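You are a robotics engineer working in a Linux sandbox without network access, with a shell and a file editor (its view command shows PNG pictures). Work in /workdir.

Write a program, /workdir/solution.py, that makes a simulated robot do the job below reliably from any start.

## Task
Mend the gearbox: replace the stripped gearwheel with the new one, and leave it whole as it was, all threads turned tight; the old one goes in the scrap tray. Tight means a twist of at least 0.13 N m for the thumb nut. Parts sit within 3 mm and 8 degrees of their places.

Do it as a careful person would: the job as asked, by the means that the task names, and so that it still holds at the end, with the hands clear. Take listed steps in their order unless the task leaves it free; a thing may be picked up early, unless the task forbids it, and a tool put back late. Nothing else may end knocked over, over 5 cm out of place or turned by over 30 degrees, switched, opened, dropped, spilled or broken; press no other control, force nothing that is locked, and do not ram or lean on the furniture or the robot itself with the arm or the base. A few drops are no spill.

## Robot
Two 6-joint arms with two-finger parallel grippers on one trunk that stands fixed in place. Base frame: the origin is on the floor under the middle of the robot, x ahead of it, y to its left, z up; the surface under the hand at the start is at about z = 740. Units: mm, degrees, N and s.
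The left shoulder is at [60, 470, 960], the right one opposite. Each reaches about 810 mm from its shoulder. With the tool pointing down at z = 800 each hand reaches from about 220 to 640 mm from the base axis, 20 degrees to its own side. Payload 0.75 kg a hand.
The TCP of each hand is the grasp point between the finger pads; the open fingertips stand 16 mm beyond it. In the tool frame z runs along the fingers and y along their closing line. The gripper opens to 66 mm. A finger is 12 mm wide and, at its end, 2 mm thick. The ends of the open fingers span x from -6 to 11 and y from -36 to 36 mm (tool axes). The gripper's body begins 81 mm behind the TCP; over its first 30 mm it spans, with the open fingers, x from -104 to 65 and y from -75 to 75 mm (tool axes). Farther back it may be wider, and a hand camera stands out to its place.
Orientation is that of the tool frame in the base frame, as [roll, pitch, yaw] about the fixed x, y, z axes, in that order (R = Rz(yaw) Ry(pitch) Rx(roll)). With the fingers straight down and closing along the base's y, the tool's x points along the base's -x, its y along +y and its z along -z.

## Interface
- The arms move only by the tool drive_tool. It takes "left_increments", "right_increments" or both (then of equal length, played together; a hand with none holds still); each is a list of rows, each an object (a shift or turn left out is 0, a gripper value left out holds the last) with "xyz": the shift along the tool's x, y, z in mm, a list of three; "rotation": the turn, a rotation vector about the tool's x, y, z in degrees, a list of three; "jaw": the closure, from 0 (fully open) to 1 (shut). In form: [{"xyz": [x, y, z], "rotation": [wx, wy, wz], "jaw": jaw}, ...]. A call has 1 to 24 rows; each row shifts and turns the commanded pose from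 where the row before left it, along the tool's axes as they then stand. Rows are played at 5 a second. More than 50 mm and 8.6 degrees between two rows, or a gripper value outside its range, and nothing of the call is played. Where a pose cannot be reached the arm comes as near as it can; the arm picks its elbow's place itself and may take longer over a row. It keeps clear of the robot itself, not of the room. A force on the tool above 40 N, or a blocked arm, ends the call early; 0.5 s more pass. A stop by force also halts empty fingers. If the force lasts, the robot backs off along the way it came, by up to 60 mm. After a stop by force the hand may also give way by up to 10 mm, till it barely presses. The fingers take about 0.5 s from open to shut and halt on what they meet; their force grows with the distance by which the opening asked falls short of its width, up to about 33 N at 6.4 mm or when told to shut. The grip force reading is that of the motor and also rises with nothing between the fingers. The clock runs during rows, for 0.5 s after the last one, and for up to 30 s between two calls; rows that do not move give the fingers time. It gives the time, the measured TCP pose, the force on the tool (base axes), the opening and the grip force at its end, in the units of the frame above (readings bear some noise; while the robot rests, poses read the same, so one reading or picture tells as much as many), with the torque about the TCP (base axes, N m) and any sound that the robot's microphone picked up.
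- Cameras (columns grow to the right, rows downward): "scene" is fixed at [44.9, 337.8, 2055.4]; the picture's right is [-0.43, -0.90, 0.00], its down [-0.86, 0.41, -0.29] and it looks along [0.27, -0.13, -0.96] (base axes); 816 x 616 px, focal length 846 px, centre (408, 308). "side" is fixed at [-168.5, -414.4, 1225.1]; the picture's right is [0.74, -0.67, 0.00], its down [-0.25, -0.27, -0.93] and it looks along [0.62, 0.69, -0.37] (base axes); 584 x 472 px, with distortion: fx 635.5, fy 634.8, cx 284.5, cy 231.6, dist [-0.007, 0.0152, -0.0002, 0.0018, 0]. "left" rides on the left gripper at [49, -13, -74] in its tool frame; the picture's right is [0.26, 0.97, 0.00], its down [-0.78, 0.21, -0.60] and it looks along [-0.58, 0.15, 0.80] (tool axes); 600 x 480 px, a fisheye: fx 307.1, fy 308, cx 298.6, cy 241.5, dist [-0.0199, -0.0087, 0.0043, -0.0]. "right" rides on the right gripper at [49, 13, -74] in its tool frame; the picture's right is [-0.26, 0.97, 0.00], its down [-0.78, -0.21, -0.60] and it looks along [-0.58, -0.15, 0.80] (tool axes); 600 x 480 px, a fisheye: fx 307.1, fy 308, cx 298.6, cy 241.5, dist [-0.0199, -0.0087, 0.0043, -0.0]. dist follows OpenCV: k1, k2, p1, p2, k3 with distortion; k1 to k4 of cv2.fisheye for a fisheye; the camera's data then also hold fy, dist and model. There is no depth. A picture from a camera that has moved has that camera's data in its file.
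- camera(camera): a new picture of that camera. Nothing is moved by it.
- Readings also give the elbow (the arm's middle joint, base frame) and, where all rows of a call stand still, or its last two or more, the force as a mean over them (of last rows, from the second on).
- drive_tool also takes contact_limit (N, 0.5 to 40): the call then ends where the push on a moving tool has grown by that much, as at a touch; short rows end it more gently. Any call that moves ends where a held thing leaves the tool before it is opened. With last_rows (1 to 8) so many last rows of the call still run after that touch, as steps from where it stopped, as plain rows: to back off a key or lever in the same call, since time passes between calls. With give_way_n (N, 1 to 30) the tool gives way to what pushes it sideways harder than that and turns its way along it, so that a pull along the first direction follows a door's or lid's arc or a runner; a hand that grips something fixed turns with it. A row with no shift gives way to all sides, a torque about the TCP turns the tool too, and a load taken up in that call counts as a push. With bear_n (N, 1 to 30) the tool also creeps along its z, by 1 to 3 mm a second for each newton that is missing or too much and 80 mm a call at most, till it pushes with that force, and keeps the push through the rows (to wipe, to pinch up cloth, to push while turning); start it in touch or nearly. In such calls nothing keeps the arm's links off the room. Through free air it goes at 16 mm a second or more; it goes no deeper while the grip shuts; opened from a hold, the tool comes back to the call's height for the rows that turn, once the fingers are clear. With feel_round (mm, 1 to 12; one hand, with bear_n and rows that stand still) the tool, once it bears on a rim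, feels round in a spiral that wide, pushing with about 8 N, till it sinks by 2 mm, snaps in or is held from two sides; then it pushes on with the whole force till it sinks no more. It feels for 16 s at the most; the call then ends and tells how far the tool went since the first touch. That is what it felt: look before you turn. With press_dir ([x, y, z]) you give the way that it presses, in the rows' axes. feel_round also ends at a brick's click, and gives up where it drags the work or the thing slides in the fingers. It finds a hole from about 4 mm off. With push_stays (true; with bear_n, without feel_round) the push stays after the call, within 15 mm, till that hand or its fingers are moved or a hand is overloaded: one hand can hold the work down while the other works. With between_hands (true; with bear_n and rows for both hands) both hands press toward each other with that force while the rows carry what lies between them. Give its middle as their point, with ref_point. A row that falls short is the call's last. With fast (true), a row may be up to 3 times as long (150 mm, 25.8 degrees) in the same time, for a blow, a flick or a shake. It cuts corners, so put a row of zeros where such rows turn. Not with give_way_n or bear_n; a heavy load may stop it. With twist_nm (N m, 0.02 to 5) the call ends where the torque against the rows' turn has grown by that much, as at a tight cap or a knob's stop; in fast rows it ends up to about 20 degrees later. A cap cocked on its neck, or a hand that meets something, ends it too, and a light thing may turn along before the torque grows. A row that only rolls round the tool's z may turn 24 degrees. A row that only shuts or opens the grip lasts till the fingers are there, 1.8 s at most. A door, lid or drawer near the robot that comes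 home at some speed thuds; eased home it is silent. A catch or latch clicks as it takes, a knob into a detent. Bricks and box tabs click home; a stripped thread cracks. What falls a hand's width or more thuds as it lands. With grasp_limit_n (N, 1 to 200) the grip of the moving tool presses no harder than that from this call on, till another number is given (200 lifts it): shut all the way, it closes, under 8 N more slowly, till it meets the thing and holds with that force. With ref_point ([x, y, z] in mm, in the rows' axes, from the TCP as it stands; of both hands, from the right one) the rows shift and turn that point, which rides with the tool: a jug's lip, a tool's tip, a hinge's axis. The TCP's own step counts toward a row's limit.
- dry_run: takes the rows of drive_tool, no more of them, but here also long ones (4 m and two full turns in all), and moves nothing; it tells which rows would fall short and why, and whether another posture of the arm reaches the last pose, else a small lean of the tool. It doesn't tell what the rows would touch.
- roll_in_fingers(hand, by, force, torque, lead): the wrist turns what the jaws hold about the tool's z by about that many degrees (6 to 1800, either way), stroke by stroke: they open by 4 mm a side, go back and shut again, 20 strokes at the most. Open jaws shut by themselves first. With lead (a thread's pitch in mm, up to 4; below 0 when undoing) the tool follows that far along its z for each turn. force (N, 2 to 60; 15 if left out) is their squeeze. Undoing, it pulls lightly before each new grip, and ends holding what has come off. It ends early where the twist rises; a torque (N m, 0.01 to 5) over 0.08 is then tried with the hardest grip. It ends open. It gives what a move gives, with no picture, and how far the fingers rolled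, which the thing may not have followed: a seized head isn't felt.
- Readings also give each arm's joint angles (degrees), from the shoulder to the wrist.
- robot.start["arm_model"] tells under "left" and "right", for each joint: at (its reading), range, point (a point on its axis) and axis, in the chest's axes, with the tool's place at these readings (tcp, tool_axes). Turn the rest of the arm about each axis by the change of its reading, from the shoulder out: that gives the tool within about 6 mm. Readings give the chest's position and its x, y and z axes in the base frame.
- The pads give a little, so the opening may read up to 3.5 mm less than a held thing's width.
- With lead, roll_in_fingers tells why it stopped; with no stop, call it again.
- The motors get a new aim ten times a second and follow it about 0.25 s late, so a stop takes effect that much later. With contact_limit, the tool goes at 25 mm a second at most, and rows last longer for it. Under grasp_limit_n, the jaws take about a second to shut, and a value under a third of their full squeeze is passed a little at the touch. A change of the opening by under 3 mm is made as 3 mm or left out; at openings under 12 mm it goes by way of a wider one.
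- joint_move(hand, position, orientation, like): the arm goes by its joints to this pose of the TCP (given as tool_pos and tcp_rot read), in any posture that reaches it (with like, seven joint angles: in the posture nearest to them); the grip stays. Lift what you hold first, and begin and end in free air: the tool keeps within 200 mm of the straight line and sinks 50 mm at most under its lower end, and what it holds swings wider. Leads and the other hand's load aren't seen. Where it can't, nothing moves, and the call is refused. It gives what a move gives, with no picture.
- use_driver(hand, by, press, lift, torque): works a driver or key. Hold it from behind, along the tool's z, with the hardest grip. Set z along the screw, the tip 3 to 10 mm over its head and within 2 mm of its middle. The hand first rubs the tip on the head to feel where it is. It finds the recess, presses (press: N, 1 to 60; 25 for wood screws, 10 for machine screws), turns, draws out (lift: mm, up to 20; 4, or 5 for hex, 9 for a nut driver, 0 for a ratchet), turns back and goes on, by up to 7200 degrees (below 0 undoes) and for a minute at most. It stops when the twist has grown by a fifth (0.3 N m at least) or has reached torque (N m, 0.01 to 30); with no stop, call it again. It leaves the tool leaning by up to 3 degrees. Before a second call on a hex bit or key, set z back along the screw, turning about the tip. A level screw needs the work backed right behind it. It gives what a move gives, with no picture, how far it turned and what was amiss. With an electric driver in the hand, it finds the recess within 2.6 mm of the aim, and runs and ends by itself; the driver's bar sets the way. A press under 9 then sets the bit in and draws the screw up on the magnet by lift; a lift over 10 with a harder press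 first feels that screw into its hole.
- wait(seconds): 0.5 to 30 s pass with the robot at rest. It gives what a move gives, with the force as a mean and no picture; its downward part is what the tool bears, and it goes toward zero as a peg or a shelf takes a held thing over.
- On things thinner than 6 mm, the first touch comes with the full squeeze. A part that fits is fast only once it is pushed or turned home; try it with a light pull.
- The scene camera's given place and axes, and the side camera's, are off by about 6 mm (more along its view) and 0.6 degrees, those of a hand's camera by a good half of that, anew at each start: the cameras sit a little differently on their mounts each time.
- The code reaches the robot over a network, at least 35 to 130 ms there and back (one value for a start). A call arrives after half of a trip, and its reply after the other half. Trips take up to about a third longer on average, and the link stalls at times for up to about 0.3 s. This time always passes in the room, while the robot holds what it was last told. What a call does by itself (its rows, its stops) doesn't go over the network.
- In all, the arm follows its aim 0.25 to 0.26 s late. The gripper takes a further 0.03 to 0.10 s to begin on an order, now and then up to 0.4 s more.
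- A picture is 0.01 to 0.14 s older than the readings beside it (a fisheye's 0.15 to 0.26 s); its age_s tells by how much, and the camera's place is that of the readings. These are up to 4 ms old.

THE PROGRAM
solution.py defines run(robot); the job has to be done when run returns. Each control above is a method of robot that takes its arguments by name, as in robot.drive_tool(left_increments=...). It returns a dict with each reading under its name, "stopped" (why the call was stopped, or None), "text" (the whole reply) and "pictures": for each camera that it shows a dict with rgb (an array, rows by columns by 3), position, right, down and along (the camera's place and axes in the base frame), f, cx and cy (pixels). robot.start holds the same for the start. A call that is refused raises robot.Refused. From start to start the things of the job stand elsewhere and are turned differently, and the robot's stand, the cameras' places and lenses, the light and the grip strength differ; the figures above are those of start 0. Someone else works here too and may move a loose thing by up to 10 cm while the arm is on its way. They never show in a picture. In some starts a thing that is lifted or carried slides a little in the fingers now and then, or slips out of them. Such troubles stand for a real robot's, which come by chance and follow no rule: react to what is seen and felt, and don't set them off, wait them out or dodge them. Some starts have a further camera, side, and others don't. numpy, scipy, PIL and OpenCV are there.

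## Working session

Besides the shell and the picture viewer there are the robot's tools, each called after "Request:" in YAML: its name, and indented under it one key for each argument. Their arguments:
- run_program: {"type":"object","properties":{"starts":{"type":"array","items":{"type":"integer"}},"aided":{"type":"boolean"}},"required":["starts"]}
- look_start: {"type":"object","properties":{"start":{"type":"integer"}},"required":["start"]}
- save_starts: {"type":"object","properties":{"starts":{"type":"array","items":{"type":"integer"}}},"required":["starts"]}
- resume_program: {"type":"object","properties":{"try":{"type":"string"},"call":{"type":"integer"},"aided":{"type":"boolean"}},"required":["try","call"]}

Start 0 reads:
clock: 0.0
left_tool_pos: [394.7, 412.6, 1094.7]
left_tcp_rot: [179.7, -0.7, -180.0]
left_force: [1.0, -0.8, 0.2]
left_moment: [0.0, 0.04, -0.01]
left_gripper_width: 66.0
left_grip_force: 0.0
left_joint angles: [9.8, -2.9, 0.0, 86.9, -0.1, 96.9, 9.7]
left_elbow: [102.8, 463.1, 1263.0]
right_tool_pos: [347.8, -53.9, 977.8]
right_tcp_rot: [-179.3, -0.5, -179.6]
right_force: [-0.1, 0.8, 0.1]
right_moment: [-0.05, 0.0, 0.01]
right_gripper_width: 66.0
right_grip_force: 0.1
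right_joint angles: [55.3, 31.9, 0.0, 59.2, 0.1, 89.8, 54.8]
right_elbow: [179.0, -297.9, 1182.9]
chest position: [0.0, 0.1, 960.0]
chest axes: [[1.0, 0.0004, 0.0], [-0.0004, 1.0, 0.0], [0.0, 0.0, 1.0]]
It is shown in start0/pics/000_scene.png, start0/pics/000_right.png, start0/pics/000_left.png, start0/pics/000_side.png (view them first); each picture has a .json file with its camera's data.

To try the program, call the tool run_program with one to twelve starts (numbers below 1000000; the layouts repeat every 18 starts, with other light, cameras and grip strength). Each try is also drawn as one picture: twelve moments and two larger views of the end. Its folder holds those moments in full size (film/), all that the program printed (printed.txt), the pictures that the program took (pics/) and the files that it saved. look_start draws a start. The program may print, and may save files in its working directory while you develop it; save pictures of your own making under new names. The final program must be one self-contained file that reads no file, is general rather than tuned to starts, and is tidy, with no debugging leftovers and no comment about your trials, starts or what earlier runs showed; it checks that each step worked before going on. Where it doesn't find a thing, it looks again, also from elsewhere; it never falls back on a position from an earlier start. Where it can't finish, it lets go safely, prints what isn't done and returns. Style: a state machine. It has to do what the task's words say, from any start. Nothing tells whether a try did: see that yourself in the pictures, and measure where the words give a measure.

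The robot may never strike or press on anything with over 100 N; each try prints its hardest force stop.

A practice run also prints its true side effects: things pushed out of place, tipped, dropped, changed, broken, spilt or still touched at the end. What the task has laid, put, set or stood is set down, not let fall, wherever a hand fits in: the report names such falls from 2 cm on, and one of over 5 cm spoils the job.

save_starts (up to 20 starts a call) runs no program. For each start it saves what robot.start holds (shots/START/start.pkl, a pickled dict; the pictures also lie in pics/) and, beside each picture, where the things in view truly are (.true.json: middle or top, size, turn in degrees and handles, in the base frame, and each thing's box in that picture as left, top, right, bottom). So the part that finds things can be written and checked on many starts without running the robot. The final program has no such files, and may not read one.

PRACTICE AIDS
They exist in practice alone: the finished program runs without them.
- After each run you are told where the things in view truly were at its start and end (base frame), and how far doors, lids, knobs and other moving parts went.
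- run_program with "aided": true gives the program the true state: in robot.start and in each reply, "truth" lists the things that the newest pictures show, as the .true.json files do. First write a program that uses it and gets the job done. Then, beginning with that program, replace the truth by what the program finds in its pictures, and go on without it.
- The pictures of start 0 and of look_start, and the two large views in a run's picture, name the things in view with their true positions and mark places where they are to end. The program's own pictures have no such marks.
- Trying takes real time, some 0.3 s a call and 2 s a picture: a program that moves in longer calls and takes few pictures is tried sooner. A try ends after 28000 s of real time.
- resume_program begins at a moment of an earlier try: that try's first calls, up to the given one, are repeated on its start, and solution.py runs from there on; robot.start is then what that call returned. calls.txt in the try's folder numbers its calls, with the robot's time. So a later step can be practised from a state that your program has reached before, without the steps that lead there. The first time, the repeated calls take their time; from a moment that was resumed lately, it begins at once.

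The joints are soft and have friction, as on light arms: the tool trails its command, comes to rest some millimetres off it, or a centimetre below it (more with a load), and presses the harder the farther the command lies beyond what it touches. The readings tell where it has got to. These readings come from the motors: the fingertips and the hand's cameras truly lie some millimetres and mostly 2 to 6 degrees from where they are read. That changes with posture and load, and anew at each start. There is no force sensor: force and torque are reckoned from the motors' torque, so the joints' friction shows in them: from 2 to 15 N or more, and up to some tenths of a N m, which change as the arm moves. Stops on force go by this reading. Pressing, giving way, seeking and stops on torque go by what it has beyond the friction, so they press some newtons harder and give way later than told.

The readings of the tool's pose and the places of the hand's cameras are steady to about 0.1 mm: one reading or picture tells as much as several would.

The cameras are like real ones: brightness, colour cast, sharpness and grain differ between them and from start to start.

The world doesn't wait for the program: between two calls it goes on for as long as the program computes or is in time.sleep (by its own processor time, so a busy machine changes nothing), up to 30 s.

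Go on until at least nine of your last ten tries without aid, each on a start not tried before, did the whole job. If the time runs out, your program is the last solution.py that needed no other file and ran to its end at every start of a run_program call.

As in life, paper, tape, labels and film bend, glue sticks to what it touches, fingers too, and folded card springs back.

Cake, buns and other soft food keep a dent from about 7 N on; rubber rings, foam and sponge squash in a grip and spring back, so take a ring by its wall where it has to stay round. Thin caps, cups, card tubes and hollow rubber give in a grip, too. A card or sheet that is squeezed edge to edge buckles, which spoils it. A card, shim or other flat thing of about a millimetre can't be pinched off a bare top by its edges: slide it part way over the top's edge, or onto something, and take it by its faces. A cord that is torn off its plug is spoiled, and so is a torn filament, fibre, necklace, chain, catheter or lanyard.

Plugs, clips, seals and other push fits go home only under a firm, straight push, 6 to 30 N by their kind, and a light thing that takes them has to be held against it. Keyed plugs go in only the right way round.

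```bash
cd /workdir; ls -laR . | head -50; cat start0/pics/*.json; nproc; free -g; python3 -c "import cv2, scipy, numpy; print(cv2.__version__, scipy.__version__, numpy.__version__)"
```

```text
.:
total 16
drwxr-xr-x  4 agent agent 4096 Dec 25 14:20 .
drwxr-xr-x 22 root  root  4096 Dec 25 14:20 ..
drwxr-xr-x  2 agent agent 4096 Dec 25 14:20 pics
drwxr-xr-x  3 agent agent 4096 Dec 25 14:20 start0

./pics:
total 8
drwxr-xr-x 2 agent agent 4096 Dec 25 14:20 .
drwxr-xr-x 4 agent agent 4096 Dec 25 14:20 ..

./start0:
total 12
drwxr-xr-x 3 agent agent 4096 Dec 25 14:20 .
drwxr-xr-x 4 agent agent 4096 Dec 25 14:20 ..
drwxr-xr-x 2 agent agent 4096 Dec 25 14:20 pics

./start0/pics:
total 1908
drwxr-xr-x 2 agent agent   4096 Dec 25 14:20 .
drwxr-xr-x 3 agent agent   4096 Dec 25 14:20 ..
-rw-r--r-- 1 agent agent    270 Jan  1  1970 000_left.json
-rw-r--r-- 1 agent agent 346820 Jan  1  1970 000_left.png
-rw-r--r-- 1 agent agent    270 Jan  1  1970 000_right.json
-rw-r--r-- 1 agent agent 434051 Jan  1  1970 000_right.png
-rw-r--r-- 1 agent agent    192 Jan  1  1970 000_scene.json
-rw-r--r-- 1 agent agent 715016 Jan  1  1970 000_scene.png
-rw-r--r-- 1 agent agent    276 Jan  1  1970 000_side.json
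-rw-r--r-- 1 agent agent 426977 Jan  1  1970 000_side.png
{"position": [347.0, 399.2, 1168.9], "right": [-0.2566, 0.9665, 0.0062], "down": [0.7824, 0.204, 0.5885], "along": [0.5675, 0.1558, -0.8085], "f": 307.1, "cx": 298.6, "cy": 241.5, "fy": 308.0, "dist": [-0.0199, -0.0087, 0.0043, -0.0], "model": "fisheye", "age_s": 0.169}{"position": [299.5, -40.6, 1052.5], "right": [0.248, 0.9686, -0.0149], "down": [0.7821, -0.1911, 0.593], "along": [0.5716, -0.1587, -0.805], "f": 307.1, "cx": 298.6, "cy": 241.5, "fy": 308.0, "dist": [-0.0199, -0.0087, 0.0043, -0.0], "model": "fisheye", "age_s": 0.182}{"position": [44.9, 337.8, 2055.4], "right": [-0.432, -0.9019, 0.0], "down": [-0.862, 0.4129, -0.294], "along": [0.2651, -0.127, -0.9558], "f": 846.2, "cx": 408.0, "cy": 308.0, "age_s": 0.031}{"position": [-168.5, -414.4, 1225.1], "right": [0.7401, -0.6725, 0.0], "down": [-0.2497, -0.2748, -0.9285], "along": [0.6244, 0.6872, -0.3713], "f": 635.5, "cx": 284.5, "cy": 231.6, "fy": 634.8, "dist": [-0.007, 0.0152, -0.0002, 0.0018, 0], "model": "radial", "age_s": 0.044}2
               total        used        free      shared  buff/cache   available
Mem:               3           0           3           0           0           3
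Swap:              0           0           0
4.12.0 1.16.1 2.3.5
```

View /workdir/start0/pics/000_scene.png

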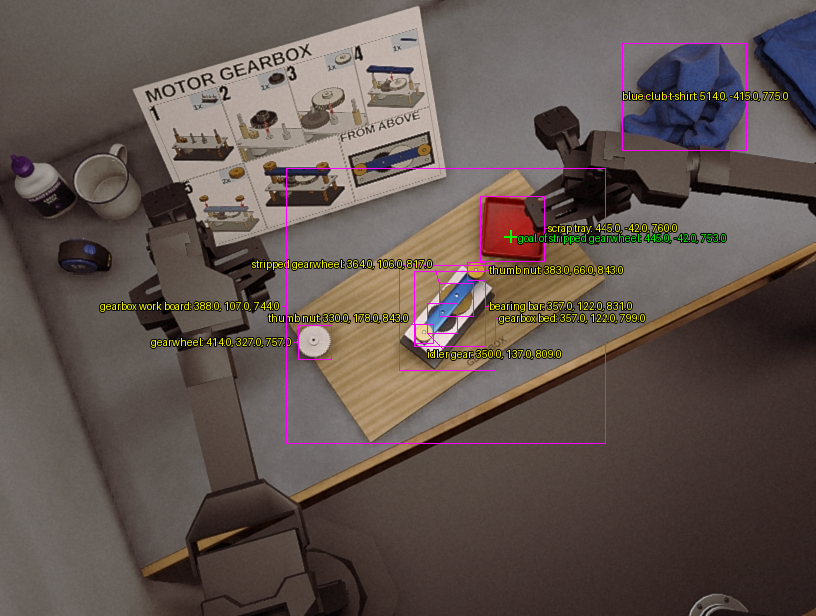

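View /workdir/start0/pics/000_right.png

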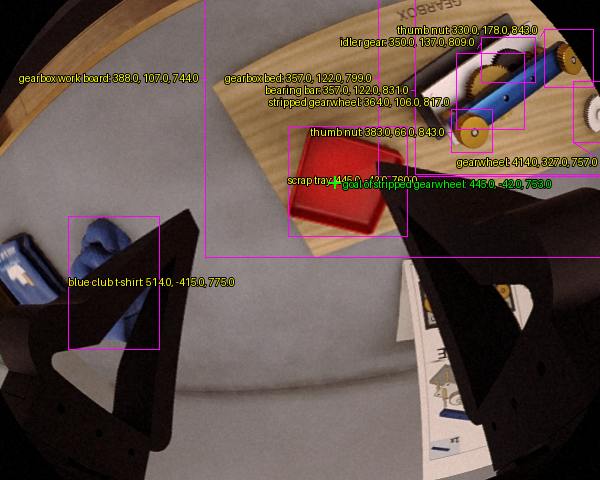

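View /workdir/start0/pics/000_left.png

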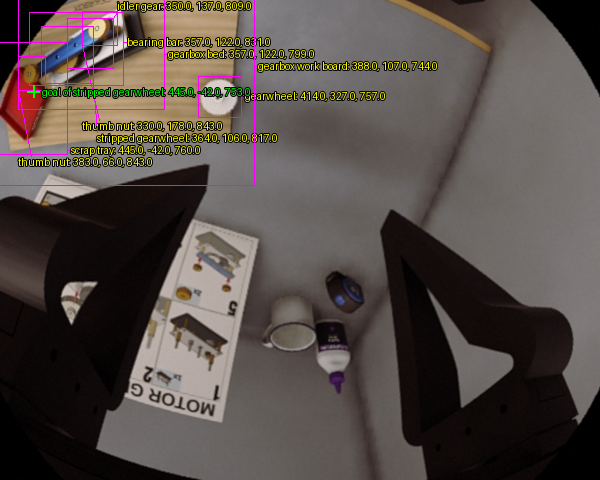

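View /workdir/start0/pics/000_side.png

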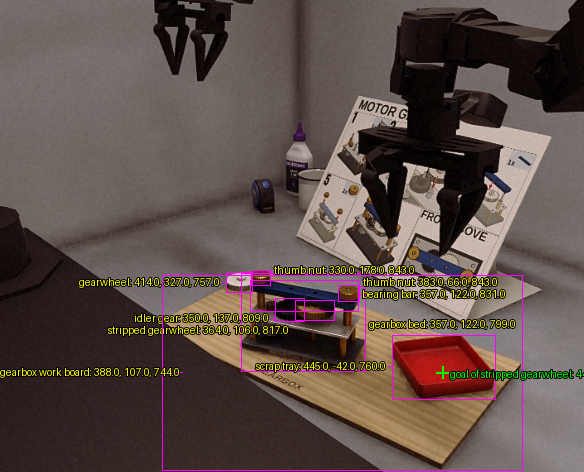

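Request:
save_starts:
  starts: [0,1,2,3,4,5,6,7,8,9,10,11,12,13,14,15,16,17]

```text
shots/0: start.pkl, pics/000_scene.true.json, pics/000_right.true.json, pics/000_left.true.json, pics/000_side.true.json
shots/1: start.pkl, pics/000_scene.true.json, pics/000_right.true.json, pics/000_left.true.json, pics/000_side.true.json
shots/2: start.pkl, pics/000_scene.true.json, pics/000_right.true.json, pics/000_left.true.json, pics/000_side.true.json
shots/3: start.pkl, pics/000_scene.true.json, pics/000_right.true.json, pics/000_left.true.json, pics/000_side.true.json
shots/4: start.pkl, pics/000_scene.true.json, pics/000_right.true.json, pics/000_left.true.json, pics/000_side.true.json
shots/5: start.pkl, pics/000_scene.true.json, pics/000_right.true.json, pics/000_left.true.json, pics/000_side.true.json
shots/6: start.pkl, pics/000_scene.true.json, pics/000_right.true.json, pics/000_left.true.json, pics/000_side.true.json
shots/7: start.pkl, pics/000_scene.true.json, pics/000_right.true.json, pics/000_left.true.json, pics/000_side.true.json
shots/8: start.pkl, pics/000_scene.true.json, pics/000_right.true.json, pics/000_left.true.json, pics/000_side.true.json
shots/9: start.pkl, pics/000_scene.true.json, pics/000_right.true.json, pics/000_left.true.json, pics/000_side.true.json
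shots/10: start.pkl, pics/000_scene.true.json, pics/000_right.true.json, pics/000_left.true.json, pics/000_side.true.json
shots/11: start.pkl, pics/000_scene.true.json, pics/000_right.true.json, pics/000_left.true.json, pics/000_side.true.json
shots/12: start.pkl, pics/000_scene.true.json, pics/000_right.true.json, pics/000_left.true.json, pics/000_side.true.json
shots/13: start.pkl, pics/000_scene.true.json, pics/000_right.true.json, pics/000_left.true.json, pics/000_side.true.json
shots/14: start.pkl, pics/000_scene.true.json, pics/000_right.true.json, pics/000_left.true.json, pics/000_side.true.json
shots/15: start.pkl, pics/000_scene.true.json, pics/000_right.true.json, pics/000_left.true.json, pics/000_side.true.json
shots/16: start.pkl, pics/000_scene.true.json, pics/000_right.true.json, pics/000_left.true.json, pics/000_side.true.json
shots/17: start.pkl, pics/000_scene.true.json, pics/000_right.true.json, pics/000_left.true.json, pics/000_side.true.json
```

```bash
cd /workdir; ls shots/0 shots/0/pics; cat shots/0/pics/000_scene.true.json; python3 -c "
import pickle
s=pickle.load(open('shots/0/start.pkl','rb'))
for k,v in s.items():
    if k=='pictures':
        for c,p in v.items(): print(c,{a:(b if a!='rgb' else b.shape) for a,b in p.items()})
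    else: print(k,repr(v))
"
```

```text
shots/0:
pics
start.pkl

shots/0/pics:
000_left.json
000_left.png
000_left.true.json
000_right.json
000_right.png
000_right.true.json
000_scene.json
000_scene.png
000_scene.true.json
000_side.json
000_side.png
000_side.true.json
{"time_s": 0.0, "things": [{"name": "gearbox bed", "centre": [357.0, 122.0, 799.0], "size": [156.0, 72.0, 101.0], "yaw": -65.0, "tilt": 0, "foot_top_z": [749.0, 850.0], "box": [399, 265, 495, 370]}, {"name": "idler gear", "centre": [350.0, 137.0, 809.0], "size": [43.0, 43.0, 21.0], "yaw": -65.0, "tilt": 0, "foot_top_z": [799.0, 820.0], "box": [427, 303, 457, 333]}, {"name": "gearwheel", "centre": [414.0, 327.0, 757.0], "size": [49.0, 49.0, 16.0], "yaw": 135.0, "tilt": 0, "foot_top_z": [749.0, 765.0], "box": [298, 325, 331, 359]}, {"name": "bearing bar", "centre": [357.0, 122.0, 831.0], "size": [146.0, 22.0, 10.0], "yaw": -65.0, "tilt": 0, "foot_top_z": [826.0, 836.0], "box": [414, 271, 485, 346]}, {"name": "thumb nut", "centre": [330.0, 178.0, 843.0], "size": [26.0, 26.0, 14.0], "yaw": -65.0, "tilt": 0, "foot_top_z": [836.0, 850.0], "box": [415, 324, 433, 343]}, {"name": "thumb nut", "centre": [383.0, 66.0, 843.0], "size": [26.0, 26.0, 14.0], "yaw": -65.0, "tilt": 0, "foot_top_z": [836.0, 850.0], "box": [467, 262, 485, 280]}, {"name": "stripped gearwheel", "centre": [364.0, 106.0, 817.0], "size": [49.0, 49.0, 16.0], "yaw": -65.0, "tilt": 0, "foot_top_z": [809.0, 825.0], "box": [439, 283, 473, 316]}, {"name": "scrap", "top": [445.0, -42.0, 753.0], "size": [94.0, 94.0], "yaw": 149.0}, {"name": "scrap tray", "centre": [445.0, -42.0, 760.0], "size": [100.0, 100.0, 22.0], "yaw": 149.0, "tilt": 0, "foot_top_z": [749.0, 771.0], "box": [480, 196, 544, 261]}, {"name": "gearbox work board", "centre": [388.0, 107.0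, 744.0], "size": [460.0, 240.0, 9.0], "yaw": -81.0, "tilt": 0, "foot_top_z": [740.0, 749.0], "box": [286, 168, 605, 443]}, {"name": "blue club t-shirt", "centre": [514.0, -415.0, 775.0], "corners": [[399.0, -385.0, 743.0], [565.0, -501.0, 799.0], [611.0, -417.0, 771.0], [496.0, -292.0, 745.0]], "top_z": 843.0, "own_corners": [[539.0, -474.0, 741.0], [491.0, -424.0, 741.0], [525.0, -309.0, 741.0], [553.0, -390.0, 741.0]], "lies_open": 0.17, "neck": [536.0, -399.0, 817.0], "box": [622, 43, 746, 150]}]}stopped None
text 'clock: 0.0\nleft_tool_pos: [394.7, 412.6, 1094.7]\nleft_tcp_rot: [179.7, -0.7, -180.0]\nleft_force: [1.0, -0.8, 0.2]\nleft_moment: [0.0, 0.04, -0.01]\nleft_gripper_width: 66.0\nleft_grip_force: 0.0\nleft_joint angles: [9.8, -2.9, 0.0, 86.9, -0.1, 96.9, 9.7]\nleft_elbow: [102.8, 463.1, 1263.0]\nright_tool_pos: [347.8, -53.9, 977.8]\nright_tcp_rot: [-179.3, -0.5, -179.6]\nright_force: [-0.1, 0.8, 0.1]\nright_moment: [-0.05, 0.0, 0.01]\nright_gripper_width: 66.0\nright_grip_force: 0.1\nright_joint angles: [55.3, 31.9, 0.0, 59.2, 0.1, 89.8, 54.8]\nright_elbow: [179.0, -297.9, 1182.9]\nchest position: [0.0, 0.1, 960.0]\nchest axes: [[1.0, 0.0004, 0.0], [-0.0004, 1.0, 0.0], [0.0, 0.0, 1.0]]'
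clock 0.0
left_tool_pos [394.7, 412.6, 1094.7]
left_tcp_rot [179.7, -0.7, -180.0]
left_force [1.0, -0.8, 0.2]
left_moment [0.0, 0.04, -0.01]
left_gripper_width 66.0
left_grip_force 0.0
left_joint angles [9.8, -2.9, 0.0, 86.9, -0.1, 96.9, 9.7]
left_elbow [102.8, 463.1, 1263.0]
right_tool_pos [347.8, -53.9, 977.8]
right_tcp_rot [-179.3, -0.5, -179.6]
right_force [-0.1, 0.8, 0.1]
right_moment [-0.05, 0.0, 0.01]
right_gripper_width 66.0
right_grip_force 0.1
right_joint angles [55.3, 31.9, 0.0, 59.2, 0.1, 89.8, 54.8]
right_elbow [179.0, -297.9, 1182.9]
chest position [0.0, 0.1, 960.0]
chest axes [[1.0, 0.0004, 0.0], [-0.0004, 1.0, 0.0], [0.0, 0.0, 1.0]]
scene {'position': array([  44.9,  337.8, 2055.4]), 'right': array([-0.432 , -0.9019,  0.    ]), 'down': array([-0.862 ,  0.4129, -0.294 ]), 'along': array([ 0.2651, -0.127 , -0.9558]), 'f': 846.2, 'cx': 408.0, 'cy': 308.0, 'age_s': 0.031, 'rgb': (616, 816, 3)}
right {'position': array([ 299.5,  -40.6, 1052.5]), 'right': array([ 0.248 ,  0.9686, -0.0149]), 'down': array([ 0.7821, -0.1911,  0.593 ]), 'along': array([ 0.5716, -0.1587, -0.805 ]), 'f': 307.1, 'cx': 298.6, 'cy': 241.5, 'fy': 308.0, 'dist': array([-0.0199, -0.0087,  0.0043, -0.    ]), 'model': 'fisheye', 'age_s': 0.182, 'rgb': (480, 600, 3)}
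left {'position': array([ 347. ,  399.2, 1168.9]), 'right': array([-0.2566,  0.9665,  0.0062]), 'down': array([0.7824, 0.204 , 0.5885]), 'along': array([ 0.5675,  0.1558, -0.8085]), 'f': 307.1, 'cx': 298.6, 'cy': 241.5, 'fy': 308.0, 'dist': array([-0.0199, -0.0087,  0.0043, -0.    ]), 'model': 'fisheye', 'age_s': 0.169, 'rgb': (480, 600, 3)}
side {'position': array([-168.5, -414.4, 1225.1]), 'right': array([ 0.7401, -0.6725,  0.    ]), 'down': array([-0.2497, -0.2748, -0.9285]), 'along': array([ 0.6244,  0.6872, -0.3713]), 'f': 635.5, 'cx': 284.5, 'cy': 231.6, 'fy': 634.8, 'dist': array([-0.007 ,  0.0152, -0.0002,  0.0018,  0.    ]), 'model': 'radial', 'age_s': 0.044, 'rgb': (472, 584, 3)}
arm_model {'left': {'at': [9.83, -2.93, 0.0, 86.86, -0.14, 96.86, 9.73], 'range': [[-175.0, 175.0], [-104.0, 70.0], [0.0, 0.0], [2.0, 178.0], [-175.0, 175.0], [-105.0, 126.0], [-175.0, 175.0]], 'point': [[60.0, 470.0, -48.1], [60.0, 470.0, 0.0], [60.0, 470.0, 0.0], [103.5, 462.5, 302.6], [299.5, 428.5, 323.8], [397.5, 411.6, 334.3], [396.1, 412.0, 229.6]], 'axis': [[0.0, 0.0, -1.0], [0.1707, 0.9853, 0.0], [0.0, 0.0, 0.0], [0.1707, 0.9853, 0.0], [-0.9798, 0.1697, -0.1057], [0.1704, 0.9854, 0.0024], [0.0133, -0.0047, 0.9999]], 'slides': [False, False, False, False, False, False, False], 'tcp': [394.9, 412.5, 134.6], 'tool_axes': [[-0.9999, 0.0006, 0.0125], [0.0006, 1.0, 0.0047], [-0.0125, 0.0047, -0.9999]]}, 'right': {'at': [55.29, 31.87, 0.0, 59.23, 0.08, 89.78, 54.83], 'range': [[-175.0, 175.0], [-104.0, 70.0], [0.0, 0.0], [2.0, 178.0], [-175.0, 175.0], [-105.0, 126.0], [-175.0, 175.0]], 'point': [[60.0, -470.0, -48.0], [60.0, -470.0, 0.0], [60.0, -470.0, 0.0], [179.0, -298.2, 223.3], [292.9, -133.8, 219.5], [349.8, -51.6, 217.5], [348.7, -52.9, 112.8]], 'axis': [[0.0, 0.0, 1.0], [-0.822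, 0.5694, 0.0], [0.0, 0.0, 0.0], [-0.822, 0.5694, 0.0], [0.5693, 0.8219, -0.0193], [-0.822, 0.5694, 0.0014], [-0.01, -0.0119, -0.9999]], 'slides': [False, False, False, False, False, False, False], 'tcp': [347.9, -54.0, 17.8], 'tool_axes': [[-0.9999, -0.0071, 0.0093], [-0.0072, 0.9999, -0.0119], [-0.0092, -0.0119, -0.9999]]}}
```

```bash
cd /workdir; python3 -c "
import pickle, numpy as np, cv2
ims=[]
for i in range(18):
    s=pickle.load(open(f'shots/{i}/start.pkl','rb'))
    im=s['pictures']['scene']['rgb'].copy()
    cv2.putText(im,str(i),(10,40),0,1.3,(255,255,0),2)
    ims.append(cv2.resize(im,(612,462),interpolation=cv2.INTER_AREA))
for k in range(2):
    g=np.vstack([np.hstack(ims[k*9+r*3:k*9+r*3+3]) for r in range(3)])
    cv2.imwrite(f'/tmp/m{k}.png',g[...,::-1])
"
```

```text
(no output)
```

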